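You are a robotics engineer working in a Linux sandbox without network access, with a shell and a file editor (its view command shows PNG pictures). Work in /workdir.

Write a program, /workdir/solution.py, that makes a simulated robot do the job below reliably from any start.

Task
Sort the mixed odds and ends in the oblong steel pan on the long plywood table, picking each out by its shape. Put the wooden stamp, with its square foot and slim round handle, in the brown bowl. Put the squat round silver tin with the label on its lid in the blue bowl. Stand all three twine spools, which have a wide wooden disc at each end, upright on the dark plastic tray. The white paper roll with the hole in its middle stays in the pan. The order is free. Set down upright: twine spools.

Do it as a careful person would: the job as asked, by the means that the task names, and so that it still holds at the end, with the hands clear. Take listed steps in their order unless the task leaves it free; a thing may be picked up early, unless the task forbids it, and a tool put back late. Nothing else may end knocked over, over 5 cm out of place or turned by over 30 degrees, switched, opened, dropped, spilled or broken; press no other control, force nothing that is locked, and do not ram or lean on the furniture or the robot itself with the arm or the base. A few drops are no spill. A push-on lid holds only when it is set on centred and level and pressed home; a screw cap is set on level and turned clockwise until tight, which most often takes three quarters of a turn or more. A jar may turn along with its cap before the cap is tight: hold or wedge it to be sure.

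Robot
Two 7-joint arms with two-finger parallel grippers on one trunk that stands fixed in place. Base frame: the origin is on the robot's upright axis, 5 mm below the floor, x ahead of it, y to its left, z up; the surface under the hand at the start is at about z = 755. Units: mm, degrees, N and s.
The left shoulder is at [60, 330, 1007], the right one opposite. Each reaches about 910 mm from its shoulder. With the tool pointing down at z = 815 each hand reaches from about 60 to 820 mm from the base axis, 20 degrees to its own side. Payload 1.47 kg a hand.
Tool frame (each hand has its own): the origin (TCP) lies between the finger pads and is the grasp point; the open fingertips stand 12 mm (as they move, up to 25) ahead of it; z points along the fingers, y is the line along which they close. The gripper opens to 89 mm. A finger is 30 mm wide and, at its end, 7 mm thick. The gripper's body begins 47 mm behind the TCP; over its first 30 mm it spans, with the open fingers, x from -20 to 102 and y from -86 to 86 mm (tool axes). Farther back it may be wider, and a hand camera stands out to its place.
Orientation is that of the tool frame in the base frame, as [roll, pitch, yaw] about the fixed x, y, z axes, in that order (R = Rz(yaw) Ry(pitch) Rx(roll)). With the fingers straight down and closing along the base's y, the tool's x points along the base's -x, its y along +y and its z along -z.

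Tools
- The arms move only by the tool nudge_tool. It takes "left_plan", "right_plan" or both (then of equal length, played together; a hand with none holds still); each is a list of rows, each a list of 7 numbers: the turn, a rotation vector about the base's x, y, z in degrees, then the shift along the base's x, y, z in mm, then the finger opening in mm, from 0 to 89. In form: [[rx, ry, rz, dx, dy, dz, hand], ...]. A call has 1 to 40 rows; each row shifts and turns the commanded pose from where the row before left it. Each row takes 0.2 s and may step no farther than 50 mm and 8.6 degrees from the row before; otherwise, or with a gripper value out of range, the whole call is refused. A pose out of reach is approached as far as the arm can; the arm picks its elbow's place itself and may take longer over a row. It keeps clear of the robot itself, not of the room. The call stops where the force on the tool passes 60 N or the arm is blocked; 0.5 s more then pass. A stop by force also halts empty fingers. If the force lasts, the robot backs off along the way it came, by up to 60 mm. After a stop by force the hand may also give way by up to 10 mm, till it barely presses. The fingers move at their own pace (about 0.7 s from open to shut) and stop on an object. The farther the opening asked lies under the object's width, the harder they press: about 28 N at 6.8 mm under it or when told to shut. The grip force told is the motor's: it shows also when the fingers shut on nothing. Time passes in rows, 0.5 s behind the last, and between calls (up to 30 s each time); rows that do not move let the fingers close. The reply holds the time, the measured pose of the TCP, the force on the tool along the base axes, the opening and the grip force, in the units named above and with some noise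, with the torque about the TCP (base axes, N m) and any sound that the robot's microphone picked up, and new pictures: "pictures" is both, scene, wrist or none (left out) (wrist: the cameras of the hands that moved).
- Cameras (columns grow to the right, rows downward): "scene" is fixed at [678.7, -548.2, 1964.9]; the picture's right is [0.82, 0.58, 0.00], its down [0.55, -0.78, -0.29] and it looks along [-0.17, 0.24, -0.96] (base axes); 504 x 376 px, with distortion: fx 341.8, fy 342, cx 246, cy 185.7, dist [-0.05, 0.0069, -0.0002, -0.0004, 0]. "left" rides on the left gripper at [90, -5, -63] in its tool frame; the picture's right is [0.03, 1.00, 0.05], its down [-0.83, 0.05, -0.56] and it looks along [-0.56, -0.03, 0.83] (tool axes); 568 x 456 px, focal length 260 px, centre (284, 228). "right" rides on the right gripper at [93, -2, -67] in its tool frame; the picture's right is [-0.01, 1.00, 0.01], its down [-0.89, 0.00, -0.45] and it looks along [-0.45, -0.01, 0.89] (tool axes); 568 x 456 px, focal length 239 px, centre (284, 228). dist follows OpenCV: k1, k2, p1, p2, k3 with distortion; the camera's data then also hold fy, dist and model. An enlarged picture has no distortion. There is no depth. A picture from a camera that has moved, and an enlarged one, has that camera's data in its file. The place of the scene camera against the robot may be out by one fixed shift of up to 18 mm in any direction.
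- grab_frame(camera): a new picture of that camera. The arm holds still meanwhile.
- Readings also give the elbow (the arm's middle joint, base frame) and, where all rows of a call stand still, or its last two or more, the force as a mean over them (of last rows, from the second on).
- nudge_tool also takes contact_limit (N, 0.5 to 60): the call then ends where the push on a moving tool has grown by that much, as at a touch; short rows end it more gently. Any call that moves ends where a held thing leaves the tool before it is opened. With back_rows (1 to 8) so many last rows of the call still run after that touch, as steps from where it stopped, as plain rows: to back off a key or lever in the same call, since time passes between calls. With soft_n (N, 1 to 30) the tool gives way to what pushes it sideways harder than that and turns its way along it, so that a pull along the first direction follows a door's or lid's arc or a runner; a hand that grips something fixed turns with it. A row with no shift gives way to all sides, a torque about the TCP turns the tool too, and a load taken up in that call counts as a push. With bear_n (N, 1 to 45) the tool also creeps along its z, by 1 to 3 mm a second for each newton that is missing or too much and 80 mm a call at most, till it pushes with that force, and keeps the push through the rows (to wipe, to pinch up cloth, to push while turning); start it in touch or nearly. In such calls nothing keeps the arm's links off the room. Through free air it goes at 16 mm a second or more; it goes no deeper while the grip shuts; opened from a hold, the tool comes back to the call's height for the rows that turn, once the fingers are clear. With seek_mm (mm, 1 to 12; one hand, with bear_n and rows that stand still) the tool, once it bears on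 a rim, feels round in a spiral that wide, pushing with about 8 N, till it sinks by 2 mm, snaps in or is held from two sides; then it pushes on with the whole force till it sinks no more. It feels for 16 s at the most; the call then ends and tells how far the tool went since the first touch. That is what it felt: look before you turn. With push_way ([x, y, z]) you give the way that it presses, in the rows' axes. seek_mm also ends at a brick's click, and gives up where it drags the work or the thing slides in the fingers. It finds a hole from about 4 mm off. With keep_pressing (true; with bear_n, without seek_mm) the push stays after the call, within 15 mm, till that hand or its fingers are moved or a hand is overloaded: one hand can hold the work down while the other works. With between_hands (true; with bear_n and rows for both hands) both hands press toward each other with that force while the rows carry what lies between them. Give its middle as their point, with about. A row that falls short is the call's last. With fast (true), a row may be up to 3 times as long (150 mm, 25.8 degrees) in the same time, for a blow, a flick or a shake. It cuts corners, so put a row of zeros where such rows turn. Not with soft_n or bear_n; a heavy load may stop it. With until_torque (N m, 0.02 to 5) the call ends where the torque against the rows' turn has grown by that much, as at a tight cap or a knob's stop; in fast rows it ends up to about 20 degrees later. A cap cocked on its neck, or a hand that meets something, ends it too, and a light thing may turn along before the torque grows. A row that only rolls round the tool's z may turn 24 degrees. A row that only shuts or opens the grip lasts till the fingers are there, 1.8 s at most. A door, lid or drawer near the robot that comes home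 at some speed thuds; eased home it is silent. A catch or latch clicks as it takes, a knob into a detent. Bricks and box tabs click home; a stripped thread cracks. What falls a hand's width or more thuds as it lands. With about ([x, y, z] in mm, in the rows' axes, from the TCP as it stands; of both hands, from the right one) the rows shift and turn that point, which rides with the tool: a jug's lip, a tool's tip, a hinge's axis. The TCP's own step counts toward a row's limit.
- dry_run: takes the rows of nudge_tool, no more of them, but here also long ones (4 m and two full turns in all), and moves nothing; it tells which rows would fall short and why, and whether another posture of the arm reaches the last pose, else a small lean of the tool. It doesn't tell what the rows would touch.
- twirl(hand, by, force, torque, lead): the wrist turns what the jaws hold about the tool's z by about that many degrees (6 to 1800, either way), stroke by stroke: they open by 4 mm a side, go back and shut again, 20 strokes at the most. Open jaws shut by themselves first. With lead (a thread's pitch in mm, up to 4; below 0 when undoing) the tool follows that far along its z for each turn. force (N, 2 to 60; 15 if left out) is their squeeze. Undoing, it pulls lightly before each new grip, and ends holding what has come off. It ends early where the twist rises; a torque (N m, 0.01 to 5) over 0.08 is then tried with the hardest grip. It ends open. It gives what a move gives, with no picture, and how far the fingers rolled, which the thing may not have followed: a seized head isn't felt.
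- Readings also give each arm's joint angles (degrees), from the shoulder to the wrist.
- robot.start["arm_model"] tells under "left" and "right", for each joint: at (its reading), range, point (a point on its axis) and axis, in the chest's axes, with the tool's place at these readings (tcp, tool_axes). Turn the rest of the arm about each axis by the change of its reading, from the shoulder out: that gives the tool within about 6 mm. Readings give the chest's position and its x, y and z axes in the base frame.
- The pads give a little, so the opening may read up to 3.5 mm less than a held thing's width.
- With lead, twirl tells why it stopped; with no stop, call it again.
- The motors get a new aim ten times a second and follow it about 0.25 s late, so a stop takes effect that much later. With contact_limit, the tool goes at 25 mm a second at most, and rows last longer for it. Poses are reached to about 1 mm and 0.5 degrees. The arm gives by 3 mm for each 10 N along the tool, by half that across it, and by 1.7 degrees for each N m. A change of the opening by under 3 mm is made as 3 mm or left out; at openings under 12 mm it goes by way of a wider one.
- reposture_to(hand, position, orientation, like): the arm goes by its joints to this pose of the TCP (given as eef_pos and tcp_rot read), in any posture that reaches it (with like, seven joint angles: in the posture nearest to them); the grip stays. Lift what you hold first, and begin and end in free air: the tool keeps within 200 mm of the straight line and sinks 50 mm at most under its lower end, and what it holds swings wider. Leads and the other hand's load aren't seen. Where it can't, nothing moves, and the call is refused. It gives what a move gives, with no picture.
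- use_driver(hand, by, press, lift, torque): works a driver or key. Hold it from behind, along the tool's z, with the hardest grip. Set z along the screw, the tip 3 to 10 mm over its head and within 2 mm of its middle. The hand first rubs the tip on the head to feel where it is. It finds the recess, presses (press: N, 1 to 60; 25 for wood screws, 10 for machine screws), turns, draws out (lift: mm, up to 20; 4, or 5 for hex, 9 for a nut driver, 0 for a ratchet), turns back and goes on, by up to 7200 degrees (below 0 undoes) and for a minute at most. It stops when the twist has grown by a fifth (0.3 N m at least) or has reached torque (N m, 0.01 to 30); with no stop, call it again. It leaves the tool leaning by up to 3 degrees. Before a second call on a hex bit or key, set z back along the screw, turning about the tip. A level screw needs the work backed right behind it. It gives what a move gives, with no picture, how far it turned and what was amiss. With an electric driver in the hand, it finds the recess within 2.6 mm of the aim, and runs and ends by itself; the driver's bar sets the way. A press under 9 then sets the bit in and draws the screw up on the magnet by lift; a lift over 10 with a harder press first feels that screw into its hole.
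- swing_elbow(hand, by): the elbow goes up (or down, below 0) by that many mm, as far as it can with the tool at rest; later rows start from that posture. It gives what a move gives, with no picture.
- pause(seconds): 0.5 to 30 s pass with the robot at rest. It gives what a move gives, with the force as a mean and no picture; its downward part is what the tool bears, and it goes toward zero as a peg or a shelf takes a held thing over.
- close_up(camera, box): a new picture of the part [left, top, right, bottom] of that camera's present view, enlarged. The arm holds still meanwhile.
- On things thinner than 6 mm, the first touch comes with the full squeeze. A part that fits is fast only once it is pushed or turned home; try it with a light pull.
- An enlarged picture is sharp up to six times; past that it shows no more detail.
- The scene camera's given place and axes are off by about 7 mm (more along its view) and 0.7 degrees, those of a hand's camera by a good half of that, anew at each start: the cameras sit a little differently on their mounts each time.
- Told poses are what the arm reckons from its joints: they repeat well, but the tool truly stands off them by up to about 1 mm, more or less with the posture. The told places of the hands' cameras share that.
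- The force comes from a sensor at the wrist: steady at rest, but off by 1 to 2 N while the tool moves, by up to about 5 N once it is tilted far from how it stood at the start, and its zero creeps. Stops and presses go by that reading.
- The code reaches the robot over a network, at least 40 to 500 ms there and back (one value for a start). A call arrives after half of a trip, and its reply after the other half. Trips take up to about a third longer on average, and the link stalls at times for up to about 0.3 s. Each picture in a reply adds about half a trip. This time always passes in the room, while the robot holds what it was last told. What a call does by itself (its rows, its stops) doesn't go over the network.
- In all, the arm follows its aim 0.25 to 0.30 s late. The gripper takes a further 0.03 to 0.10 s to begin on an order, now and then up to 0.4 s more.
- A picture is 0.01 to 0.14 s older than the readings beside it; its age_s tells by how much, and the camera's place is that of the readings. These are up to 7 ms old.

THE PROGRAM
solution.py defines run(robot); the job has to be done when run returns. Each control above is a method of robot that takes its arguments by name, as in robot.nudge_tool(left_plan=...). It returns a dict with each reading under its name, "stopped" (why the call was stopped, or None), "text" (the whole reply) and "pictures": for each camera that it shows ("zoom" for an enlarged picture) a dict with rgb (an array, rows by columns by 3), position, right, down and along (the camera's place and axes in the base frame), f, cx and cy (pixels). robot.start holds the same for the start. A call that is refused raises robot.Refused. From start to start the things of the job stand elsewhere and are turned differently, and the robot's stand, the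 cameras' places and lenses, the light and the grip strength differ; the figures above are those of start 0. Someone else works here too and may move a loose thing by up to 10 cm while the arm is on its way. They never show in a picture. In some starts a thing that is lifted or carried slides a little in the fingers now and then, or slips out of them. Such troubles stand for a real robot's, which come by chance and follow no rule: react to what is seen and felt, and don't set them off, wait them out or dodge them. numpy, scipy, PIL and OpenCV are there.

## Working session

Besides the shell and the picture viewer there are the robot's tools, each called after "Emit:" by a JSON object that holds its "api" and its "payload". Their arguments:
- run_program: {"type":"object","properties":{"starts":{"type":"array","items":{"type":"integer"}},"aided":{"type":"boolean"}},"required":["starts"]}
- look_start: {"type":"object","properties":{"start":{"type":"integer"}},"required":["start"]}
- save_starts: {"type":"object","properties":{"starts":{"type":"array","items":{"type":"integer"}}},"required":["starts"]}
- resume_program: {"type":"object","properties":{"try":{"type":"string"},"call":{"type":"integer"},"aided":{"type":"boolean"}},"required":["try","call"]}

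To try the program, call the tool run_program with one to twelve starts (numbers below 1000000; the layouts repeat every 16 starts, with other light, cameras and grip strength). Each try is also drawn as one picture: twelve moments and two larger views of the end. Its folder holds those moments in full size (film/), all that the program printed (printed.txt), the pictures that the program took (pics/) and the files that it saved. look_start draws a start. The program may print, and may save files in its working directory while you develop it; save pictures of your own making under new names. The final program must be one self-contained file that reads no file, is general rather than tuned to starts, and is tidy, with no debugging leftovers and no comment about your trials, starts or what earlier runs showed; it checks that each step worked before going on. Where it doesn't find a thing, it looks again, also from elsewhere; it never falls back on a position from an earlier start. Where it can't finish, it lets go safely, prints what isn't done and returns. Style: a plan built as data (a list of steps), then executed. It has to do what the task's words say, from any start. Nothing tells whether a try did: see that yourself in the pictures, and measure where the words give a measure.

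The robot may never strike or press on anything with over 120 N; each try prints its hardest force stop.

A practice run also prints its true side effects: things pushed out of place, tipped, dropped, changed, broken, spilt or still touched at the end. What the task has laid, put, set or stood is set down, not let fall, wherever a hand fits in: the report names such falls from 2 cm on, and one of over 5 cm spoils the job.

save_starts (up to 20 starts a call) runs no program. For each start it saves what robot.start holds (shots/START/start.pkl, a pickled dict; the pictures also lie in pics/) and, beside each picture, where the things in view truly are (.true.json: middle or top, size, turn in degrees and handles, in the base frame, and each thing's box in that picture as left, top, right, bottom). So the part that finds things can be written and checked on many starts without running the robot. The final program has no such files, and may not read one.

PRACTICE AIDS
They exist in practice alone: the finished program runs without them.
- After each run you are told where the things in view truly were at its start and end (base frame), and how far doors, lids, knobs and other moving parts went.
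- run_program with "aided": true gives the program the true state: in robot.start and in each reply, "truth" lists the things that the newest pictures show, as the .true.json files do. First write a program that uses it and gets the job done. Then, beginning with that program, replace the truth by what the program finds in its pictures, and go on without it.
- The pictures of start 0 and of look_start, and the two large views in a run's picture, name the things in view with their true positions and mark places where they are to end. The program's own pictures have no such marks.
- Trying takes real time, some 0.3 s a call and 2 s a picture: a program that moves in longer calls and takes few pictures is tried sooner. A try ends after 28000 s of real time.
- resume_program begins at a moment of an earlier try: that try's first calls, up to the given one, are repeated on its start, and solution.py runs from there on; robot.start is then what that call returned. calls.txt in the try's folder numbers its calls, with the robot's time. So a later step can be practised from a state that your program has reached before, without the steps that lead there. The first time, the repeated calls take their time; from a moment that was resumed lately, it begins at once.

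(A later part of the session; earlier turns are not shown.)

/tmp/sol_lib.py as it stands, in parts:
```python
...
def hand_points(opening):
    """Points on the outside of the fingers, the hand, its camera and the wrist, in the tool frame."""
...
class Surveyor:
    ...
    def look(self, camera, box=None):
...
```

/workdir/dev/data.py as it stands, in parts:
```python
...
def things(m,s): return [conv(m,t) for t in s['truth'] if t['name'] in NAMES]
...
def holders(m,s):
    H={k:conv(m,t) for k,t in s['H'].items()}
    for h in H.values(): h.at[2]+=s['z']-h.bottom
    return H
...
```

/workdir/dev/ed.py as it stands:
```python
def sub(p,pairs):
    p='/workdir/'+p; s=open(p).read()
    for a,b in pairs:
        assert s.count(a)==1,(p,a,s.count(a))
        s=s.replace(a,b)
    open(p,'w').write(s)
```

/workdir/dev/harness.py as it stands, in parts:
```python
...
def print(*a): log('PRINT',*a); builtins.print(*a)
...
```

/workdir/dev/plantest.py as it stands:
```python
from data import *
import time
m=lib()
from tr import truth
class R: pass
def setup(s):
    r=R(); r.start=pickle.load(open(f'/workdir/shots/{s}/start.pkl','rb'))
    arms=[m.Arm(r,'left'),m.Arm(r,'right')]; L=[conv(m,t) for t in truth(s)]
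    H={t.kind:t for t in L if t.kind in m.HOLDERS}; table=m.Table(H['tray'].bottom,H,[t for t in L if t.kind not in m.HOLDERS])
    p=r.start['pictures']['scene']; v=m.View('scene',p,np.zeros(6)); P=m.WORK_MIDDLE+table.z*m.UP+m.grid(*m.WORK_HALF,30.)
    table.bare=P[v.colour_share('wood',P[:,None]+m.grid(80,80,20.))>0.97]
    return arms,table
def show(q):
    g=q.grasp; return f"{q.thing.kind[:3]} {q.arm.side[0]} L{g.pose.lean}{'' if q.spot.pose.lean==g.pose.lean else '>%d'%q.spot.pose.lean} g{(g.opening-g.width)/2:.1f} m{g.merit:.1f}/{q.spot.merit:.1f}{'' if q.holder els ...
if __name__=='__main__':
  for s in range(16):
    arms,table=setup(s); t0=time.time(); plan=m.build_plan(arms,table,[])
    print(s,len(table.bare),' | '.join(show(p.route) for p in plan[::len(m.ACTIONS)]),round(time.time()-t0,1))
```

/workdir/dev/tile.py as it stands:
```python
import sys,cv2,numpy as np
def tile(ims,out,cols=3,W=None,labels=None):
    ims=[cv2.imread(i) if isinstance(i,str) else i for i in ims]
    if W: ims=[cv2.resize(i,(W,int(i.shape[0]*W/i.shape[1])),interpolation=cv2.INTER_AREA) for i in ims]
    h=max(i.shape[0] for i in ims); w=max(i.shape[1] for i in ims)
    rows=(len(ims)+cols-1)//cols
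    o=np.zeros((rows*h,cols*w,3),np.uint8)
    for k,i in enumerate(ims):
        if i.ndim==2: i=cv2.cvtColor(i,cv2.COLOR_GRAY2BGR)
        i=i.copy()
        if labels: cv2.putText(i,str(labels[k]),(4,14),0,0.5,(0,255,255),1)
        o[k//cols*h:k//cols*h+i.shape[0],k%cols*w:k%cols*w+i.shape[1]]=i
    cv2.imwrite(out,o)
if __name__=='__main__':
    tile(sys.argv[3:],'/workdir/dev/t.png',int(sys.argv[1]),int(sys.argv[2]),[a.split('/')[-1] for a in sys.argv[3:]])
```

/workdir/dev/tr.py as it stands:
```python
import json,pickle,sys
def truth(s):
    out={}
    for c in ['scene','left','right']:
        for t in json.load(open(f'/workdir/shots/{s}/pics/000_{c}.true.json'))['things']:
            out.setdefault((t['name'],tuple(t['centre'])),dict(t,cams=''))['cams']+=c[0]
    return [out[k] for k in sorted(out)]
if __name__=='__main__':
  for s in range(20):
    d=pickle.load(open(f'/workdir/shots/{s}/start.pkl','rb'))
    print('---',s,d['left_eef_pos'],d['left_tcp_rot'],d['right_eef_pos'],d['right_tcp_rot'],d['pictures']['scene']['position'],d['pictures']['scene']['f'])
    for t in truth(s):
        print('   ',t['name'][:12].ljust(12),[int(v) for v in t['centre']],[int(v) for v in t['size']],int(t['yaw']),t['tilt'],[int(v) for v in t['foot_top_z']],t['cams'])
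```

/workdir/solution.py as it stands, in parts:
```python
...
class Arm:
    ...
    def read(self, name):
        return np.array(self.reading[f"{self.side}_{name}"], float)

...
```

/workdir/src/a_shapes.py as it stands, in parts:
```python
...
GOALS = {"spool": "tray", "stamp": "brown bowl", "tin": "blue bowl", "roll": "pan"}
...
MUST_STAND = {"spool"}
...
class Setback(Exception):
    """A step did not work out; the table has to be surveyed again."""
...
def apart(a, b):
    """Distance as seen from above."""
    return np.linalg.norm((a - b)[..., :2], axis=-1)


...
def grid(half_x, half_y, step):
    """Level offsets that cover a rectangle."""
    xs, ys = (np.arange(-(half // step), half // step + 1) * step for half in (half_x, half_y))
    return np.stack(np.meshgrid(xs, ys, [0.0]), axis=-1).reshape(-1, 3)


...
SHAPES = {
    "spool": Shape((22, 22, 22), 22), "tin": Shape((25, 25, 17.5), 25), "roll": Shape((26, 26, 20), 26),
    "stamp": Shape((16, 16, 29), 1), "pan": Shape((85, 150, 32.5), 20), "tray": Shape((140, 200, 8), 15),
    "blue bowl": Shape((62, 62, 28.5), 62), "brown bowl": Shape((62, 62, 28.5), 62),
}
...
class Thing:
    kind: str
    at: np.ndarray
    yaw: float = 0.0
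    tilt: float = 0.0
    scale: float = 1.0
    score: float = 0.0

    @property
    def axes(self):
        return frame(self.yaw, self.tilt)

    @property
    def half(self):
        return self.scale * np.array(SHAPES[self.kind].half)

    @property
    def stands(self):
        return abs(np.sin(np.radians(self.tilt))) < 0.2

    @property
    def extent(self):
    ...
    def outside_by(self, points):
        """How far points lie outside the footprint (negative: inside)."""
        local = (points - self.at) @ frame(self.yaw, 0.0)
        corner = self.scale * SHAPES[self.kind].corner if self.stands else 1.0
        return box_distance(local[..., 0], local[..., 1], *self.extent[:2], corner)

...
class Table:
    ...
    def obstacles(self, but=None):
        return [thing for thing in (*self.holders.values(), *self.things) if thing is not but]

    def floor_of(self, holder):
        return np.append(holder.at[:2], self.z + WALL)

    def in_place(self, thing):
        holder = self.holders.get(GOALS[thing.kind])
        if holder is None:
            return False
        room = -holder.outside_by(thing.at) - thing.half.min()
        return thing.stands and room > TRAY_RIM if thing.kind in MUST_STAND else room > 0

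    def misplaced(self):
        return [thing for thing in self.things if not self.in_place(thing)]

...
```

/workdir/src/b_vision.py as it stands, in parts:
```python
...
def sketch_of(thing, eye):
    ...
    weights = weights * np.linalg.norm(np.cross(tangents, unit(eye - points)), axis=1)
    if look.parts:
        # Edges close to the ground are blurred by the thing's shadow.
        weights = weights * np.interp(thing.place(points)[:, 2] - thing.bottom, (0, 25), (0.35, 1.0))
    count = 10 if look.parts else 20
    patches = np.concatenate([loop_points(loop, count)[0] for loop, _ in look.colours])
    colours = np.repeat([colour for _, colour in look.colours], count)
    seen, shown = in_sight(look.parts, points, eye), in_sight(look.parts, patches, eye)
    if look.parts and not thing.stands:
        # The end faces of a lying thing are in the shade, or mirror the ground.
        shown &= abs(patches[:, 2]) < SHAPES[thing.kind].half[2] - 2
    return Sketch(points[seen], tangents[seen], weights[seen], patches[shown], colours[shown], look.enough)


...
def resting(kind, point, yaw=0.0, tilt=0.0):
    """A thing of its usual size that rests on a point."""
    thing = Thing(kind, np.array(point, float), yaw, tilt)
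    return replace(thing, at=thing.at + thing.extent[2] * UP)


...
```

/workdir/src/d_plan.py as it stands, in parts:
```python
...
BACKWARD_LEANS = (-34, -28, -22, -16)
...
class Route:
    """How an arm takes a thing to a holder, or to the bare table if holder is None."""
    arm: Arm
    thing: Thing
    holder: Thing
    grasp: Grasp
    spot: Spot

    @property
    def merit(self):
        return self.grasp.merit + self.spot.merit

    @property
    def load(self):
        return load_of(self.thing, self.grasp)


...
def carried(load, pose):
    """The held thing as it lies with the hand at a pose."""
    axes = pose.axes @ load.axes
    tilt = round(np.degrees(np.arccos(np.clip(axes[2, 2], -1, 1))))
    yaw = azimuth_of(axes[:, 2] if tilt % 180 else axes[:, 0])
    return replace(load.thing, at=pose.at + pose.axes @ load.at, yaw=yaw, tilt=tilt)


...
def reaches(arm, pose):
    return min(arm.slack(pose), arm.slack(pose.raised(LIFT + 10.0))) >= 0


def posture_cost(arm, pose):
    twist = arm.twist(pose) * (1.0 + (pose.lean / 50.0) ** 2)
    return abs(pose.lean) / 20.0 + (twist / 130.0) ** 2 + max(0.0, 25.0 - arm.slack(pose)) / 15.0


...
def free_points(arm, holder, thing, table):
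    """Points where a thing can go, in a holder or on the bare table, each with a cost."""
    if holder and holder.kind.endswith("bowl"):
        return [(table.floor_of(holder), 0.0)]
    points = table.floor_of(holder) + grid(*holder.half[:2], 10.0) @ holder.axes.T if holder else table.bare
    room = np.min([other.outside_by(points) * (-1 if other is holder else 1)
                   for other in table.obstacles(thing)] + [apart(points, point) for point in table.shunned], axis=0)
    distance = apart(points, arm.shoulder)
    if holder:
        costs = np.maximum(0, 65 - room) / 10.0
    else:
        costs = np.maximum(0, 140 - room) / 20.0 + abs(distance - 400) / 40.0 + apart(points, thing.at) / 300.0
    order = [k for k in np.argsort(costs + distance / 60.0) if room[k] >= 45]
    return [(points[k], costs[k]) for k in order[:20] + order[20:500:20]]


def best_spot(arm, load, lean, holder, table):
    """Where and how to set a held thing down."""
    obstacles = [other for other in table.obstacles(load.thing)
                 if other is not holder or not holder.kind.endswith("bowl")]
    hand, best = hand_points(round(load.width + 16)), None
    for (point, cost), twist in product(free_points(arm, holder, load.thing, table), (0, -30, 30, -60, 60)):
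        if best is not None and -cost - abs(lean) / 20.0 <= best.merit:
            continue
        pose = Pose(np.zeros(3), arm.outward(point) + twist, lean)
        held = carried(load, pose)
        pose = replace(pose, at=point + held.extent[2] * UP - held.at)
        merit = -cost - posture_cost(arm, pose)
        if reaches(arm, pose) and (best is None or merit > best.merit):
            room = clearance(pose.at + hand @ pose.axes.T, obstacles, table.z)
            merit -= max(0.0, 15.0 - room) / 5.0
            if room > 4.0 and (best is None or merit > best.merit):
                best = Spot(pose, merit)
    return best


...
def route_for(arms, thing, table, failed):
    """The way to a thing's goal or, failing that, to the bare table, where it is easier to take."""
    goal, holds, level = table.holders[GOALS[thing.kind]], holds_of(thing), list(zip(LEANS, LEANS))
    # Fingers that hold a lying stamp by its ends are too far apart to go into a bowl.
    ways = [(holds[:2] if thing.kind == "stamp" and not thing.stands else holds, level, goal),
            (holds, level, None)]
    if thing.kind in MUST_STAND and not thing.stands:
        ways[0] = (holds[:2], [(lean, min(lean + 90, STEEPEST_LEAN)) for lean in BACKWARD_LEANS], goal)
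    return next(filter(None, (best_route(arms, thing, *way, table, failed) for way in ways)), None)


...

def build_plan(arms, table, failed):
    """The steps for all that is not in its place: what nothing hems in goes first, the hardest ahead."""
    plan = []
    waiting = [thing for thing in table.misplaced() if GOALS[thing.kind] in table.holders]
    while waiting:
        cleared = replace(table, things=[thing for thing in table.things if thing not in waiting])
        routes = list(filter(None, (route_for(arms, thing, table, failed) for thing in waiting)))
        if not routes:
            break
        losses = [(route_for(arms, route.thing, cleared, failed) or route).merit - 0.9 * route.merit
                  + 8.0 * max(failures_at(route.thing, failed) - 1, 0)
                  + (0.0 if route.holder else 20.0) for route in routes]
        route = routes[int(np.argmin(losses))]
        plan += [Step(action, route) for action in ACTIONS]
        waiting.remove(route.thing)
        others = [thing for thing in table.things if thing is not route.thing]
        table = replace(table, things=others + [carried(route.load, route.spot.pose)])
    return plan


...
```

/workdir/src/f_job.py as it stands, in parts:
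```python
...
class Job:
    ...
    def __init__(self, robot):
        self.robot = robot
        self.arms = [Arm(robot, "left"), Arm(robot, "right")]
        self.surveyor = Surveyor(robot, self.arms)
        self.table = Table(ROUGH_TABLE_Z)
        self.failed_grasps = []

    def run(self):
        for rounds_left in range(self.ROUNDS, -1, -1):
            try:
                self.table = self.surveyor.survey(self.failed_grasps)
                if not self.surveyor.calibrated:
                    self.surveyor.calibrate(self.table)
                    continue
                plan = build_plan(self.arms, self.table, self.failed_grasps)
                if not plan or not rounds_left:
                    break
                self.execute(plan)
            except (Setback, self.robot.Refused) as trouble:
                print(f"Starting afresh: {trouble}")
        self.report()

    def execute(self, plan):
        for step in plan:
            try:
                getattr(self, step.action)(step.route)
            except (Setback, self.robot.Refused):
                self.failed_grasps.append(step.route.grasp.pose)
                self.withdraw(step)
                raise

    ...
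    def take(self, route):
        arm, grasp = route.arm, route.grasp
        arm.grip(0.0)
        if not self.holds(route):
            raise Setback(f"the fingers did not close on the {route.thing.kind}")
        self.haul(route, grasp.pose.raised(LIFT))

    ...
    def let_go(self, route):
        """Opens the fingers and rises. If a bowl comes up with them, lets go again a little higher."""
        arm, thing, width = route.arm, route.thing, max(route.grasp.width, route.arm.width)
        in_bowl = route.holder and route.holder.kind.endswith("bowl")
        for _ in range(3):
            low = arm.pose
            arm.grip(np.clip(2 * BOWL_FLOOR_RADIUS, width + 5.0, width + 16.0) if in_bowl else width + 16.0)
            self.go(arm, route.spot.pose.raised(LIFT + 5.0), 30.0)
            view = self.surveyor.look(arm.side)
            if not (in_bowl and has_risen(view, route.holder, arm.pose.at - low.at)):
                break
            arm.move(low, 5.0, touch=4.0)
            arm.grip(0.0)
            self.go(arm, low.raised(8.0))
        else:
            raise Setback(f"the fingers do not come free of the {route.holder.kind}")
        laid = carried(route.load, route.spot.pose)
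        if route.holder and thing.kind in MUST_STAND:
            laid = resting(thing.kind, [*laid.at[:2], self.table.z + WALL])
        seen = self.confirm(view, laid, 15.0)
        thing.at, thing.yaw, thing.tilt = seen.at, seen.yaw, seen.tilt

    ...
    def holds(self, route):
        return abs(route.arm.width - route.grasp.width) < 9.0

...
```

```bash
cd /workdir && grep -v "conf " runs/018_start13/log.txt | cut -c1-260 | head -90; ls runs/018_start13
```

```text
SURVEY tray 0.91 e3,-19,10 | pan 0.91 | blue  0.91 e2,-22,10 | brown 0.77 e2,-21,10 | roll 0.85 | spool 0.84 e3,-21,9 | spool 0.79 e3,-21,9 | spool 0.71 e2,-20,9 | stamp 0.71 e2,-21,9 | tin 0.64 e3,-20,10 [] cpu 13 pics 5
CAL z 745.5 {'scene': [2.7, -3.1, 10.4, 0.6, 0.3, 0.1], 'left': [-4.5, 0.1, 5.3, -0.2, -0.1, 0.1], 'right': [-0.4, -4.1, -3.4, 0.0, -0.0, 0.1]} cpu 7
SURVEY tray 0.92 e1,1,1 | pan 0.91 | blue  0.91 e-1,-2,0 | brown 0.78 e-0,3,0 | roll 0.85 | spool 0.84 e-0,-1,-0 | spool 0.80 e-1,-0,-0 | spool 0.72 e-0,1,-0 | stamp 0.71 e-1,-1,-0 | tin 0.65 e0,0,0 [] cpu 13 pics 19
 ROUTE tin left lean 0 0 tw -5 open 63 merit 8.7 blue bowl
    took w 49.6
    spot True blue  0.91 e0,-0,0
    spot True blue  0.91 e0,-1,0
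    set dz 1.6 w 49.0
 FAULT tin wedge
 ROUTE spool left lean 8 8 tw -25 open 62 merit 9.1 tray
PRINT Starting afresh: the spool is not where it was expected
SURVEY tray 0.92 e1,1,1 | pan 0.91 | blue  0.91 e-1,-2,0 | brown 0.78 e-0,3,0 | spool 0.84 e-1,-0,-0 | roll 0.84 | spool 0.78 e-1,0,-0 | spool 0.72 e-0,1,-0 | stamp 0.71 e-1,-1,-0 | tin 0.63 e-1,-2,-1 [] cpu 12 pics 32
 ROUTE spool left lean 0 0 tw 61 open 62 merit 9.0 tray
    took w 43.2
 FAULT spool pan lean 62
PRINT Starting afresh: injected
SURVEY tray 0.92 e1,1,1 | pan 0.91 | blue  0.91 e-1,-2,0 | brown 0.79 e-0,3,0 | roll 0.83 | spool 0.76 e-1,0,-0 | spool 0.74 e-0,1,-0 | stamp 0.70 e-1,-0,-0 | tin 0.64 e-1,-2,-1 | spool 0.62 e0,0,1 y2/92.0 t90/90 [] cpu 12 pics 40
 ROUTE spool left lean 0 0 tw -54 open 62 merit 9.5 tray
    took w 42.8
 FAULT spool table lean 62
PRINT Starting afresh: injected
SURVEY tray 0.91 e1,1,1 | pan 0.91 | blue  0.91 e-1,-2,0 | brown 0.78 e-0,3,0 | roll 0.82 | spool 0.74 e-1,0,-0 | stamp 0.72 e-1,-1,-0 | tin 0.64 e-1,-2,-1 | spool 0.63 e-0,1,2 y50/-39.0 t90/90 | spool 0.62 e0,0,1 y2/92.0 t90/90 [] cpu 16 pics 50
 ROUTE spool left lean -16 62 tw -2 open 62 merit 9.0 tray
    took w 43.9
    STOP carry spool stopped in row 30 (left hand): the held thing left the tool; the commanded pose is now the measured one []
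PRINT Starting afresh: the spool slipped out of the fingers
SURVEY tray 0.91 e1,1,1 | pan 0.91 | blue  0.91 e-1,-2,0 | brown 0.78 e-0,3,0 | roll 0.82 | spool 0.76 e-1,0,-0 | stamp 0.72 e-0,-1,-0 | spool 0.68 e0,1,2 y159/69.0 t90/90 | tin 0.64 e-1,-2,-1 | spool 0.62 e0,0,1 y2/92.0 t90/90 [] cpu 16 pics 60
 ROUTE spool left lean 0 0 tw -12 open 62 merit 10.0 tray
    took w 42.5
    spot True tray 0.91 e1,1,1
    spot True tray 0.91 e1,1,1
    set dz -0.5 w 42.5
 ROUTE stamp left lean 0 0 tw -1 open 43 merit 10.0 brown bowl
    took w 25.5
 FAULT stamp table lean 62
    STOP fault stopped in row 39 (left hand): the held thing left the tool; the commanded pose is now the measured one []
PRINT Starting afresh: injected
SURVEY tray 0.92 e1,1,1 | pan 0.91 e-0,-0,-1 | blue  0.91 e-1,-2,0 | brown 0.78 e-0,3,0 | roll 1.10 e-0,-0,-0 | spool 1.06 e0,-1,1 | spool 0.96 e-0,-0,1 y2/92.0 t90/90 | spool 0.89 e0,1,2 y159/69.0 t90/90 | tin 0.84 e0,-1,-1 ['stamp'] cpu 81 pics 117
 ROUTE spool left lean 24 24 tw -28 open 62 merit 7.6 None
    took w 43.5
    STOP carry spool stopped in row 8 (left hand): the held thing left the tool; the commanded pose is now the measured one []
PRINT Starting afresh: the spool slipped out of the fingers
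SURVEY tray 0.92 e1,1,1 | pan 0.91 e-0,-0,-1 | blue  0.91 e-1,-2,0 | brown 0.79 e-0,3,0 | roll 1.09 e-1,-0,-0 | spool 1.07 e0,-1,1 | spool 0.97 e-0,0,1 y2/92.0 t90/90 | tin 0.86 e0,-1,-1 | spool 0.83 e0,-1,2 y10/-79.0 t90/90 ['stamp'] cpu 79 pics 166
 ROUTE spool left lean 0 0 tw 5 open 61 merit 10.0 None
    took w 44.5
    spot True 
    spot False 
    spot True 
    spot True 
    STOP carry spool stopped in row 11 (left hand): the force on the tool changed by as much as was asked; the commanded pose now lies on the []
    set dz -0.4 w 43.5
 ROUTE spool right lean 0 0 tw 46 open 62 merit 9.7 None
    took w 43.9
    spot True 
    spot True 
    set dz -0.5 w 43.9
SURVEY tray 0.91 e1,1,1 | pan 0.91 e-0,-0,-1 | blue  0.91 e-1,-2,0 | brown 0.79 e-0,3,0 | roll 1.10 e-1,-0,-0 | spool 1.07 e0,-1,1 | spool 0.91 e-0,-0,2 y110/20.0 t90/90 | tin 0.84 e-0,-1,-1 | spool 0.79 e-0,1,2 y51/-39.0 t90/90 ['stamp'] cpu 91 pics 232
 ROUTE spool right lean -16 62 tw -88 open 62 merit 8.6 tray
    took w 43.9
    spot True tray 0.91 e1,1,1
    spot True tray 0.91 e1,1,1
    set dz -2.1 w 43.9
 ROUTE spool left lean 0 0 tw -1 open 62 merit 10.0 None
    took w 43.9
    spot True 
    spot True 
    set dz 1.3 w 43.9
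SURVEY tray 0.91 e1,2,1 | pan 0.91 e-0,-0,-1 | blue  0.91 e-1,-2,0 | brown 0.80 e-0,3,0 | roll 1.10 e-0,-0,-0 | spool 1.08 e0,0,1 | spool 1.06 e0,-1,1 | tin 0.87 e-0,-1,-1 | spool 0.76 e-0,1,2 y50/-40.0 t90/90 ['stamp'] cpu 73 pics 293
 ROUTE spool left lean 0 0 tw 0 open 62 merit 10.0 None
    took w 43.9
    spot True 
    spot True 
    set dz 0.4 w 43.9
SURVEY tray 0.92 e1,1,1 | pan 0.91 e-0,-0,-1 | blue  0.91 e-1,-2,0 | brown 0.80 e-0,3,0 | roll 1.10 e-0,-0,-0 | spool 1.06 e0,0,1 | spool 1.06 e0,-1,1 | tin 0.86 e-0,-1,-1 | spool 0.83 e0,1,2 y50/-40.0 t90/90 ['stamp'] cpu 72 pics 348
 ROUTE spool left lean 0 0 tw 0 open 62 merit 10.0 None
    took w 43.5
    spot True 
    spot True 
    set dz 0.1 w 43.5
SURVEY tray 0.91 e1,1,1 | pan 0.91 e-0,-0,-1 | blue  0.91 e-1,-2,0 | brown 0.80 e-0,3,0 | roll 1.10 e-1,-0,-0 | spool 1.06 e0,0,1 | spool 1.06 e0,-1,1 | tin 0.84 e-0,-1,-1 | spool 0.81 e-0,2,2 y49/-40.0 t90/90 ['stamp'] cpu 66 pics 400
 ROUTE spool left lean 0 0 tw -0 open 62 merit 10.0 None
    took w 43.5
    spot True 
    spot True 
    set dz 0.6 w 43.5
SURVEY tray 0.91 e1,1,1 | pan 0.91 e-0,-0,-1 | blue  0.91 e-1,-2,0 | brown 0.80 e-0,3,0 | roll 1.10 e-0,-0,-0 | spool 1.06 e0,0,1 | spool 1.05 e0,-1,1 | tin 0.85 e-0,-1,-1 | spool 0.82 e0,1,2 y50/-40.0 t90/90 ['stamp'] cpu 67 pics 452
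 ROUTE spool left lean 0 0 tw -1 open 62 merit 10.0 None
    took w 43.9
    spot True 
    spot True 
calls.txt
film
film.png
log.txt
pics
printed.txt
shots.pkl
solution.py
```

```bash
cd /workdir && grep -v "conf " runs/018_start4/log.txt | cut -c1-260 | tail -32; cat runs/018_start4/printed.txt | tail -30; grep -h "regrip" runs/018*/log.txt
```

```text
    took w 42.0
 FAULT spool table lean 70
PRINT Starting afresh: injected
SURVEY tray 0.91 e-1,1,0 | pan 0.88 e-1,-1,-1 | blue  0.96 e-3,-0,-0 | brown 0.83 e2,1,-0 | roll 1.12 e-1,-1,0 | spool 1.08 e-0,-1,0 | spool 0.98 e0,-0,1 y26/116.0 t90/90 | stamp 0.94 e-1,-1,0 | tin 0.86 e-1,-1,-0 | spool 0.75 e-3,-4,0 y114/25.0 t90/90 [] cpu 
 ROUTE stamp right lean 8 8 tw -6 open 43 merit 9.6 brown bowl
    took w 25.2
 FAULT stamp table lean 70
PRINT Starting afresh: injected
SURVEY tray 0.91 e-1,1,0 | pan 0.89 e-1,-1,-1 | blue  0.96 e-3,-0,-0 | brown 0.84 e2,1,-0 | roll 1.12 e-1,-1,0 | spool 1.09 e-0,-1,0 | spool 1.00 e0,-1,1 y26/116.0 t90/90 | tin 0.90 e-1,-1,-0 | spool 0.57 e0,-0,0 y116/25.0 t90/90 | stamp 0.57 e3,2,3 y173/84.0 
 ROUTE stamp right lean 8 8 tw -10 open 50 merit 8.9 brown bowl
    took w 32.0
    spot True brown 0.84 e-1,-0,-0
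    spot True brown 0.84 e1,-0,-0
    set dz 12.0 w 32.0
 ROUTE spool left lean 8 8 tw 3 open 62 merit 9.6 tray
    took w 44.0
    spot True tray 0.91 e-1,1,0
    spot True tray 0.91 e-1,1,0
    set dz 0.0 w 44.0
 ROUTE tin left lean 0 0 tw -37 open 68 merit 9.9 blue bowl
    took w 49.2
    spot True blue  0.96 e-1,0,-0
    spot True blue  0.96 e1,0,-0
    set dz 0.4 w 49.2
 FAULT tin wedge
 ROUTE spool left lean 0 0 tw -86 open 62 merit 9.6 None
    took w 44.0
    spot True 
    spot True 
    set dz -0.3 w 44.0
SURVEY tray 0.91 e-1,1,0 | pan 0.90 e-1,-1,-1 | blue  0.96 e-2,-0,-0 | brown 0.84 e2,1,-0 | roll 1.10 e-1,-1,0 | spool 1.00 e-0,0,0 | spool 0.97 e-0,-0,1 y108/-162.0 t90/90 | tin 0.95 e-0,-1,-1 | spool 0.76 e-3,-4,0 y114/25.0 t90/90 ['stamp'] cpu 95 pics 217
 ROUTE spool left lean -34 56 tw -87 open 62 merit 5.1 tray
    getattr(self, step.action)(step.route)
    ~~~~~~~~~~~~~~~~~~~~~~~~~~^^^^^^^^^^^^
  File "solution.py", line 1383, in g
    t0=time.process_time(); o=f(self,*a); after(self,a,o,time.process_time()-t0); return o
                              ~^^^^^^^^^
  File "solution.py", line 1216, in reach_in
    self.confirm(self.surveyor.look(arm.side), route.thing, 6.0)
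    ~~~~~~~~~~~~^^^^^^^^^^^^^^^^^^^^^^^^^^^^^^^^^^^^^^^^^^^^^^^^
  File "solution.py", line 1383, in g
    t0=time.process_time(); o=f(self,*a); after(self,a,o,time.process_time()-t0); return o
                              ~^^^^^^^^^
  File "solution.py", line 1299, in confirm
    seen = track(view, thing, tolerance, walls)
  File "solution.py", line 487, in track
    found = search([view], [thing], grid(reach, reach, step), step, walls)
  File "solution.py", line 463, in search
    scores = np.mean([view.rate(sketch, places, axes, 0.6 * step, walls)
                      ~~~~~~~~~^^^^^^^^^^^^^^^^^^^^^^^^^^^^^^^^^^^^^^^^^
  File "solution.py", line 409, in rate
    return outline * self.rate_colours(sketch, places, axes, walls)
                     ~~~~~~~~~~~~~~~~~^^^^^^^^^^^^^^^^^^^^^^^^^^^^^
  File "solution.py", line 418, in rate_colours
    shown = self.shows(points, pixels, walls)
  File "solution.py", line 376, in shows
    shown = sample(self.free, pixels)
  File "solution.py", line 307, in sample
    return np.concatenate([cv2.remap(image, block, None, cv2.INTER_LINEAR) for block in blocks])
                           ~~~~~~~~~^^^^^^^^^^^^^^^^^^^^^^^^^^^^^^^^^^^^^^
cv2.error: OpenCV(4.12.0) /io/opencv/modules/imgproc/src/imgwarp.cpp:1703: error: (-215:Assertion failed) !_map1.empty() in function 'remap'
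```

```bash
cd /workdir && cat dev/ed.py dev/mc_plan.py dev/data.py | head -90; grep -c . runs/017_start112/log.txt; grep -B3 -A6 "left the tool" runs/017_start112/log.txt | cut -c1-220; grep -l "left the tool" runs/*/log.txt runs/*/calls.txt 2>/dev/null
```

```text
def sub(p,pairs):
    p='/workdir/'+p; s=open(p).read()
    for a,b in pairs:
        assert s.count(a)==1,(p,a,s.count(a))
        s=s.replace(a,b)
    open(p,'w').write(s)
from plantest import *
from multiprocessing import Pool
def job(a):
    s,seed=a; rng=np.random.default_rng(seed*100+s); arms,table=setup(s); pan=table.holders['pan']; t=table.things[rng.integers(6)]; C=[]
    for _ in range(3000):
        p=t.at+rng.uniform(25,100)*m.heading(rng.uniform(0,360)); r=t.half[0]*(1.3 if t.kind=='stamp' else 1)
        gaps=sorted([*(pan.half[:2]-abs((p-pan.at)@pan.axes)[:2]-r-4)]+[u.outside_by(p)-r for u in table.things if u is not t])
        if gaps[0]>6: C.append((sum(gaps[:2]),p,gaps))
        if len(C)>=12: break
    if not C: return None
    _,t.at,gaps=min(C,key=lambda c:c[0]); plan=m.build_plan(arms,table,[]); Q=[p.route for p in plan[::6]]
    return s,t.kind,np.round(gaps[:3]).tolist(),len(Q),min(q.grasp.merit for q in Q),sum(q.holder is None for q in Q),seed
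if __name__=='__main__':
    with Pool(2) as P: R=[r for r in P.map(job,[(s,k) for s in range(16) for k in range(int(sys.argv[1]))],1) if r]
    print(len(R),pct([r[4] for r in R]))
    for r in R:
        if r[3]<5 or r[4]<0.5 or r[5]: print(r)
import pickle,glob,numpy as np,cv2,sys,importlib.util
sys.path.insert(0,'/workdir/dev')
from tile import tile
NAMES={'twine spool':'spool','film tin':'tin','label roll':'roll','loyalty stamp':'stamp','steel pan':'pan','black serving tray':'tray','rice bowl':'blue bowl','curry bowl':'brown bowl'}
def runs(pat='00[89]*'):
    for f in sorted(glob.glob(f'/workdir/runs/{pat}/shots.pkl')): yield f.split('/')[-2],pickle.load(open(f,'rb'))
def lib():
    src=''.join(open(f).read() for f in sorted(glob.glob('/workdir/src/*.py')))
    open('/tmp/sol_lib.py','w').write(src)
    spec=importlib.util.spec_from_file_location('sol_lib','/tmp/sol_lib.py'); m=importlib.util.module_from_spec(spec); sys.modules['sol_lib']=m; spec.loader.exec_module(m); return m
def bgr(p): return p['rgb'][...,::-1].copy()
def conv(m,t):
    k=NAMES[t['name']]; return m.Thing(k,np.array(t['centre'],float),t['yaw'],t['tilt'],t['size'][1]/300 if k=='pan' else 1)
def things(m,s): return [conv(m,t) for t in s['truth'] if t['name'] in NAMES]
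def draw(m,v,T,im=None,k=2,col=(0,255,0),text=True):
    if im is None:
        im=v.rgb[...,::-1]*(0.5+0.5*v.free[...,None])+np.array([60,0,0])*(1-v.free[...,None]); im=cv2.resize(im.clip(0,255).astype('u1'),None,fx=k,fy=k,interpolation=cv2.INTER_CUBIC)
    for t in T:
        sk=m.sketch_of(t,v.eye)
        for p in v.project(t.place(sk.points)):
            if np.abs(p).max()<3000: cv2.circle(im,(int(p[0]*k*8-4),int(p[1]*k*8-4)),6,col,-1,cv2.LINE_AA,3)
        p=v.project(t.at)
        if text and np.abs(p).max()<3000: cv2.putText(im,f'{t.kind[:5]} {t.score:.2f}',(int(p[0]*k)-30,int(p[1]*k)),0,0.5,(255,255,0),1)
    return im
from scipy.spatial.transform import Rotation as Rot
def tool(s):
    r=s['reading']; d=s['side']; return np.array(r[d+'_eef_pos']),Rot.from_euler('xyz',r[d+'_tcp_rot'],degrees=True).as_matrix(),r[d+'_grip_width']
def view(m,s,fix=None):
    cam=s['side'] or 'scene'; v=m.View(cam,s['pic'],fix[cam] if fix and cam in fix else np.zeros(6))
    if s['side']:
        at,R,w=tool(s)
        for d in (-1,1): v.blank(at+m.finger_points(w,d)@R.T,1.5)
    return v
def world(m,S,s):
    T=things(m,s)
    for t in things(m,S[0]):
        if t.kind in ('pan','roll','tray','blue bowl','brown bowl') and t.kind not in [u.kind for u in T]: T.append(t)
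    return T
def bench(): return pickle.load(open('/workdir/dev/bench.pkl','rb'))
def bview(m,s): return view(m,s,{s['side'] or 'scene':s['fix']})
def holders(m,s):
    H={k:conv(m,t) for k,t in s['H'].items()}
    for h in H.values(): h.at[2]+=s['z']-h.bottom
    return H
def pct(a): return np.percentile(a,[0,5,50,95,100]).round(2).tolist() if len(a) else None
68
 ROUTE tin right lean 0 0 tw -5 open 68 merit 9.9 blue bowl
    conf reach_in tin 0.61 d0.6
    conf reach_in tin 0.63 d0.8
    STOP take tin stopped in row 5 (right hand): the held thing left the tool; the commanded pose is now the measured one []
PRINT Starting afresh: the tin slipped out of the fingers
SURVEY tray 0.94 | pan 0.89 | blue  0.96 | brown 0.72 | roll 0.84 | spool 0.83 | spool 0.75 | spool 0.75 | stamp 0.71 | tin 0.59 [] cpu 14 pics 51
    conf approach pan 0.72 d0.7
    conf approach tin 0.59 d0.6
 ROUTE tin right lean 0 0 tw 12 open 67 merit 10.0 blue bowl
    conf reach_in tin 0.63 d0.2
runs/009_start13/log.txt
runs/009_start8/log.txt
runs/011_start103/log.txt
runs/017_start112/log.txt
runs/018_start13/log.txt
runs/018_start9/log.txt
```

```bash
cd /workdir && for r in 009_start13 009_start8 011_start103 018_start9; do echo == $r; grep -A2 "left the tool" runs/$r/log.txt | cut -c1-250; done; cat dev/plantest.py
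```

```text
== 009_start13
  STOP lift stopped in row 5 (left hand): the held thing left the tool; the commanded pose is now the measured one [580.2 207.  877.7]
    lift [-2, -9, 88] t0 w0.0
  LOST [('tin', array([581., 216., 767.]), 0)]
== 009_start8
  STOP lift stopped in row 5 (left hand): the held thing left the tool; the commanded pose is now the measured one [503.4 -85.4 880.2]
    lift [-10, 10, 89] t0 w15.3
  LOST [('spool', array([419., 103., 770.]), 0), ('spool', array([493., -92., 770.]), 0), ('spool', array([427., -95., 770.]), 0)]
== 011_start103
    STOP take spool stopped in row 5 (left hand): the held thing left the tool; the commanded pose is now the measured one []
PRINT Starting afresh: the spool slipped out of the fingers
SURVEY tray 0.91 | pan 0.81 | brown 0.62 | spool 0.83 | roll 0.83 | spool 0.81 | spool 0.81 | stamp 0.73 | tin 0.56 ['blue bowl'] cpu 62 pics 158
== 018_start9
    STOP take spool stopped in row 5 (left hand): the held thing left the tool; the commanded pose is now the measured one []
PRINT Starting afresh: the spool slipped out of the fingers
SURVEY tray 0.93 e-0,2,-0 | pan 0.92 e-1,1,1 | blue  0.96 e-0,3,0 | brown 0.78 e-1,-1,0 | spool 1.06 e-1,1,-0 | roll 1.05 e1,0,-0 | spool 1.03 e-0,1,-0 | spool 0.90 e-1,1,1 y8/-82.0 t90/90 | stamp 0.85 e0,-1,1 y176/-93.0 t94/90 | tin 0.71 e3,-0,-1 y2
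from data import *
import time
m=lib()
from tr import truth
class R: pass
def setup(s):
    r=R(); r.start=pickle.load(open(f'/workdir/shots/{s}/start.pkl','rb'))
    arms=[m.Arm(r,'left'),m.Arm(r,'right')]; L=[conv(m,t) for t in truth(s)]
    H={t.kind:t for t in L if t.kind in m.HOLDERS}; table=m.Table(H['tray'].bottom,H,[t for t in L if t.kind not in m.HOLDERS])
    p=r.start['pictures']['scene']; v=m.View('scene',p,np.zeros(6)); P=m.WORK_MIDDLE+table.z*m.UP+m.grid(*m.WORK_HALF,30.)
    table.bare=P[v.colour_share('wood',P[:,None]+m.grid(80,80,20.))>0.97]
    return arms,table
def show(q):
    g=q.grasp; return f"{q.thing.kind[:3]} {q.arm.side[0]} L{g.pose.lean}{'' if q.spot.pose.lean==g.pose.lean else '>%d'%q.spot.pose.lean} g{(g.opening-g.width)/2:.1f} m{g.merit:.1f}/{q.spot.merit:.1f}{'' if q.holder else ' TABLE'}"
if __name__=='__main__':
  for s in range(16):
    arms,table=setup(s); t0=time.time(); plan=m.build_plan(arms,table,[])
    print(s,len(table.bare),' | '.join(show(p.route) for p in plan[::len(m.ACTIONS)]),round(time.time()-t0,1))
```

```bash
cd /workdir && cp -r src /tmp/src_018 && cat > /tmp/e1.py <<'EOF'
import sys; sys.path.insert(0,'/workdir/dev')
from ed import sub
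sub('src/b_vision.py',[("""    if look.parts and not thing.stands:
        # The end faces of a lying thing are in the shade, or mirror the ground.
        shown &= abs(patches[:, 2]) < SHAPES[thing.kind].half[2] - 2
""","""    flanks = shown & (abs(patches[:, 2]) < SHAPES[thing.kind].half[2] - 2)
    if not thing.stands and flanks.any():
        # The end faces of a lying thing are in the shade, or mirror the ground.
        shown = flanks
""")])
sub('src/d_plan.py',[
('''    """How an arm takes a thing to a holder, or to the bare table if holder is None."""''',
 '''    """How an arm takes a thing to a holder or, if holder is None, to a stop on open ground."""'''),
('''    """Points where a thing can go, in a holder or on the bare table, each with a cost."""
    if holder and holder.kind.endswith("bowl"):
        return [(table.floor_of(holder), 0.0)]
    points = table.floor_of(holder) + grid(*holder.half[:2], 10.0) @ holder.axes.T if holder else table.bare
    room = np.min([other.outside_by(points) * (-1 if other is holder else 1)
                   for other in table.obstacles(thing)] + [apart(points, point) for point in table.shunned], axis=0)
''','''    """Points where a thing can go, in a holder or on open ground, each with a cost."""
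    if holder and holder.kind.endswith("bowl"):
        return [(table.floor_of(holder), 0.0)]
    ground = holder or table.holders.get("tray")
    points = np.empty((0, 3)) if holder else table.bare
    if ground:
        points = np.concatenate([points, table.floor_of(ground) + grid(*ground.half[:2], 10.0) @ ground.axes.T])
    room = np.min([abs(other.outside_by(points)) if other is ground else other.outside_by(points)
                   for other in table.obstacles(thing)] + [apart(points, point) for point in table.shunned], axis=0)
'''),
('''    hand, best = hand_points(round(load.width + 16)), None
''','''    hand, best = hand_points(round(load.width + 16)), None
    to_be_righted = holder is None and load.thing.needs_righting
'''),
('''        merit = -cost - posture_cost(arm, pose)
        if reaches(arm, pose) and (best is None or merit > best.merit):
''','''        merit = -cost - posture_cost(arm, pose)
        if to_be_righted and not reaches(arm, replace(pose, lean=BACKWARD_LEANS[0])):
            continue
        if reaches(arm, pose) and (best is None or merit > best.merit):
'''),
('''    """The way to a thing's goal or, failing that, to the bare table, where it is easier to take."""''',
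 '''    """The way to a thing's goal or, failing that, to open ground, where it is easier to take."""'''),
('''    if thing.kind in MUST_STAND and not thing.stands:
        ways[0]''','''    if thing.needs_righting:
        ways[0]'''),
('''def build_plan(arms, table, failed):
    """The steps for all that is not in its place: what nothing hems in goes first, the hardest ahead."""
    plan = []
    waiting = [thing for thing in table.misplaced() if GOALS[thing.kind] in table.holders]
''','''def build_plan(arms, things, table, failed):
    """The steps that bring things to their places: what nothing hems in goes first, the hardest ahead."""
    plan = []
    waiting = [thing for thing in things if GOALS[thing.kind] in table.holders]
''')])
sub('src/a_shapes.py',[('''    @property
    def extent(self):''','''    @property
    def needs_righting(self):
        return self.kind in MUST_STAND and not self.stands

    @property
    def extent(self):''')])
sub('src/f_job.py',[
('''        self.failed_grasps = []
''','''        self.failed_grasps, self.slipped_kinds, self.laid_at = [], set(), []
'''),
('''build_plan(self.arms, self.table, self.failed_grasps)''','''build_plan(self.arms, self.waiting(), self.table, self.failed_grasps)'''),
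('''            except (Setback, self.robot.Refused) as trouble:
                print''','''            except Exception as trouble:
                print'''),
('''    def execute(self, plan):
''','''    def waiting(self):
        """What is not in its place, or has fallen into it and still has to be set down."""
        return [thing for thing in self.table.things if not self.table.in_place(thing)
                or thing.kind in self.slipped_kinds and all(apart(thing.at, at) > 20.0 for at in self.laid_at)]

    def execute(self, plan):
'''),
('''            except (Setback, self.robot.Refused):
''','''            except Exception:
'''),
('''        laid = carried(route.load, route.spot.pose)
''','''        laid = carried(route.load, route.spot.pose)
        self.laid_at.append(laid.at)
'''),
('''        if not self.holds(route):
            raise Setback(f"the {route.thing.kind} slipped''','''        if not self.holds(route):
            self.slipped_kinds.add(route.thing.kind)
            raise Setback(f"the {route.thing.kind} slipped'''),
])
sub('dev/plantest.py',[("m.build_plan(arms,table,[])","m.build_plan(arms,table.misplaced(),table,[])")])
sub('dev/mc_plan.py',[("m.build_plan(arms,table,[])","m.build_plan(arms,table.misplaced(),table,[])")])
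EOF
python3 /tmp/e1.py && cat > dev/mc_lying.py <<'EOF'
from plantest import *
from multiprocessing import Pool
from collections import Counter
def job(a):
    s,seed=a; rng=np.random.default_rng(seed*100+s); arms,table=setup(s); pan,tray=table.holders['pan'],table.holders['tray']
    table.things=[t for t in table.things if t.kind=='roll']
    while True:
        p=pan.at+(tray.at-pan.at)*rng.uniform(-0.1,1.1)+np.append(rng.normal(0,60,2),0); p[2]=table.z+2
        if all(abs(o.outside_by(p))>35 for o in table.obstacles()) and all(o.outside_by(p)>0 for o in table.obstacles() if o.kind not in('pan','tray')): break
    t=m.resting('spool',p,rng.uniform(0,180),90); out=[]
    for k in range(4):
        table.things=table.things[:1]+[t]; q=m.route_for(arms,t,table,[])
        if q is None: out.append('none'); break
        out.append('goal' if q.holder else 'stop'); t=m.carried(q.load,q.spot.pose)
        if q.holder: break
        if tray.outside_by(t.at)<0: out[-1]='tray'
    return s,'pan' if pan.outside_by(p)<0 else 'tray' if tray.outside_by(p)<0 else 'table',' '.join(out)
if __name__=='__main__':
    with Pool(2) as P: R=P.map(job,[(s,k) for s in range(16) for k in range(int(sys.argv[1]))],1)
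    print(Counter(r[2] for r in R)); print([r for r in R if not r[2].endswith('goal')])
EOF
cd dev && time python3 mc_lying.py 6 && python3 plantest.py | cut -c1-200
```

```text
Counter({'stop goal': 58, 'goal': 27, 'none': 9, 'stop stop stop stop': 1, 'tray goal': 1})
[(3, 'tray', 'none'), (3, 'tray', 'none'), (4, 'tray', 'none'), (4, 'pan', 'stop stop stop stop'), (7, 'tray', 'none'), (7, 'tray', 'none'), (7, 'tray', 'none'), (8, 'tray', 'none'), (13, 'tray', 'none'), (15, 'tray', 'none')]
0 215 sta l L32 g9.0 m8.4/-2.0 | spo r L0 g6.0 m8.8/-0.0 | tin r L0 g9.0 m9.8/-0.0 | spo r L0 g9.0 m10.0/-0.0 | spo r L0 g9.0 m10.0/-0.0 2.4
1 236 spo r L16 g6.0 m8.0/-0.8 | spo r L16 g9.0 m9.2/-0.8 | tin l L8 g9.0 m9.0/-0.4 | sta r L0 g9.0 m10.0/-0.0 | spo r L16 g9.0 m9.2/-0.8 9.7
2 291 tin r L0 g6.0 m8.6/-0.0 | sta l L8 g9.0 m9.1/-0.5 | spo r L0 g9.0 m10.0/-0.0 | spo r L0 g9.0 m10.0/-0.0 | spo r L0 g9.0 m10.0/-0.0 1.9
3 200 spo r L8 g4.5 m3.8/-0.9 | sta l L0 g9.0 m10.0/-0.0 | spo l L16 g9.0 m9.2/-1.2 | spo l L16 g4.5 m5.9/-1.4 | tin r L8 g6.0 m8.1/-0.4 14.8
4 314 spo l L8 g9.0 m8.9/-0.4 | spo l L16 g9.0 m9.2/-1.4 | sta r L8 g9.0 m9.5/-0.4 | spo l L24 g9.0 m8.5/-1.8 | tin l L0 g9.0 m9.9/-0.0 5.3
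5 431 tin l L8 g4.5 m6.7/-0.4 | spo l L0 g4.5 m7.3/-0.0 | spo l L0 g6.0 m8.0/-0.0 | spo l L0 g9.0 m10.0/-0.6 | sta r L0 g9.0 m10.0/-0.0 7.2
6 113 sta l L16 g9.0 m9.2/-0.8 | tin r L8 g9.0 m9.1/-0.4 | spo r L0 g9.0 m9.2/-0.0 | spo r L0 g9.0 m10.0/-0.0 | spo r L0 g9.0 m10.0/-0.0 2.0
7 542 tin l L0 g6.0 m5.3/-0.0 | spo l L8 g4.5 m6.7/-0.8 | spo l L24 g9.0 m8.5/-1.6 | spo r L24 g9.0 m7.6/-1.7 | sta r L0 g9.0 m10.0/-0.0 13.5
8 440 spo l L8 g4.5 m4.5/-0.4 | spo r L16 g4.5 m4.9/-0.8 | spo r L16 g4.5 m7.0/-0.9 | tin l L0 g4.5 m6.9/-0.0 | sta r L0 g9.0 m10.0/-0.0 12.2
9 441 spo l L0 g9.0 m10.0/-0.0 | spo l L8 g4.5 m6.2/-0.4 | tin r L8 g6.0 m8.4/-0.4 | sta l L0 g6.0 m8.9/-0.0 | spo l L16 g9.0 m9.1/-0.8 9.4
10 424 spo l L0 g9.0 m10.0/-0.5 | spo l L0 g9.0 m10.0/-0.8 | spo l L8 g9.0 m9.6/-0.4 | tin l L0 g9.0 m9.5/-0.0 | sta r L0 g9.0 m10.0/-0.0 3.2
11 250 tin r L8 g4.5 m6.5/-0.4 | spo l L0 g6.0 m8.8/-0.0 | spo l L0 g9.0 m10.0/-0.6 | spo l L16 g9.0 m9.1/-0.8 | sta l L0 g9.0 m10.0/-0.0 5.8
12 397 spo l L0 g9.0 m9.2/-0.0 | spo l L8 g9.0 m9.6/-0.4 | spo l L16 g9.0 m8.9/-0.8 | tin l L0 g9.0 m10.0/-0.3 | sta l L0 g9.0 m10.0/-0.0 5.3
13 364 tin l L0 g6.0 m8.5/-0.0 | spo l L8 g9.0 m9.1/-0.4 | spo l L8 g9.0 m9.1/-0.4 | spo l L24 g9.0 m8.6/-1.2 | sta l L0 g9.0 m10.0/-0.0 6.1
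14 246 tin l L8 g6.0 m8.1/-0.4 | spo l L8 g6.0 m8.5/-0.5 | spo l L16 g9.0 m8.4/-0.8 | sta l L0 g9.0 m10.0/-0.0 | spo l L24 g9.0 m8.8/-1.8 11.0
15 239 tin r L8 g9.0 m9.6/-0.4 | sta l L0 g9.0 m9.8/-0.0 | spo l L0 g9.0 m10.0/-0.0 | spo l L0 g9.0 m10.0/-0.3 | spo r L8 g9.0 m9.6/-0.9 4.8
real	0m10.943s
user	0m20.627s
sys	0m0.579s
```

```bash
cd /workdir && cat > /tmp/e2.py <<'EOF'
import sys; sys.path.insert(0,'/workdir/dev')
from ed import sub
sub('src/d_plan.py',[
('''        costs = np.maximum(0, 140 - room) / 20.0 + abs(distance - 400) / 40.0 + apart(points, thing.at) / 300.0
''','''        way_left = apart(points, table.holders[GOALS[thing.kind]].at)
        costs = np.maximum(0, 140 - room) / 20.0 + abs(distance - 400) / 40.0 + way_left / 150.0
''')])
EOF
python3 /tmp/e2.py && cd dev && python3 mc_lying.py 12 && cd .. && cat src/*.py dev/harness.py > solution.py && python3 -c "import ast;ast.parse(open('solution.py').read())"; python3 -m pyflakes --version
```

```text
Counter({'stop goal': 115, 'goal': 54, 'none': 14, 'tray goal': 6, 'stop stop goal': 2, 'stop stop stop stop': 1})
[(1, 'tray', 'none'), (3, 'tray', 'none'), (3, 'tray', 'none'), (4, 'tray', 'none'), (4, 'pan', 'stop stop stop stop'), (7, 'tray', 'none'), (7, 'tray', 'none'), (7, 'tray', 'none'), (8, 'tray', 'none'), (13, 'tray', 'none'), (13, 'tray', 'none'), (13, 'tray', 'none'), (13, 'tray', 'none'), (14, 'tray', 'none'), (15, 'tray', 'none')]
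python3.13: No module named pyflakes
```

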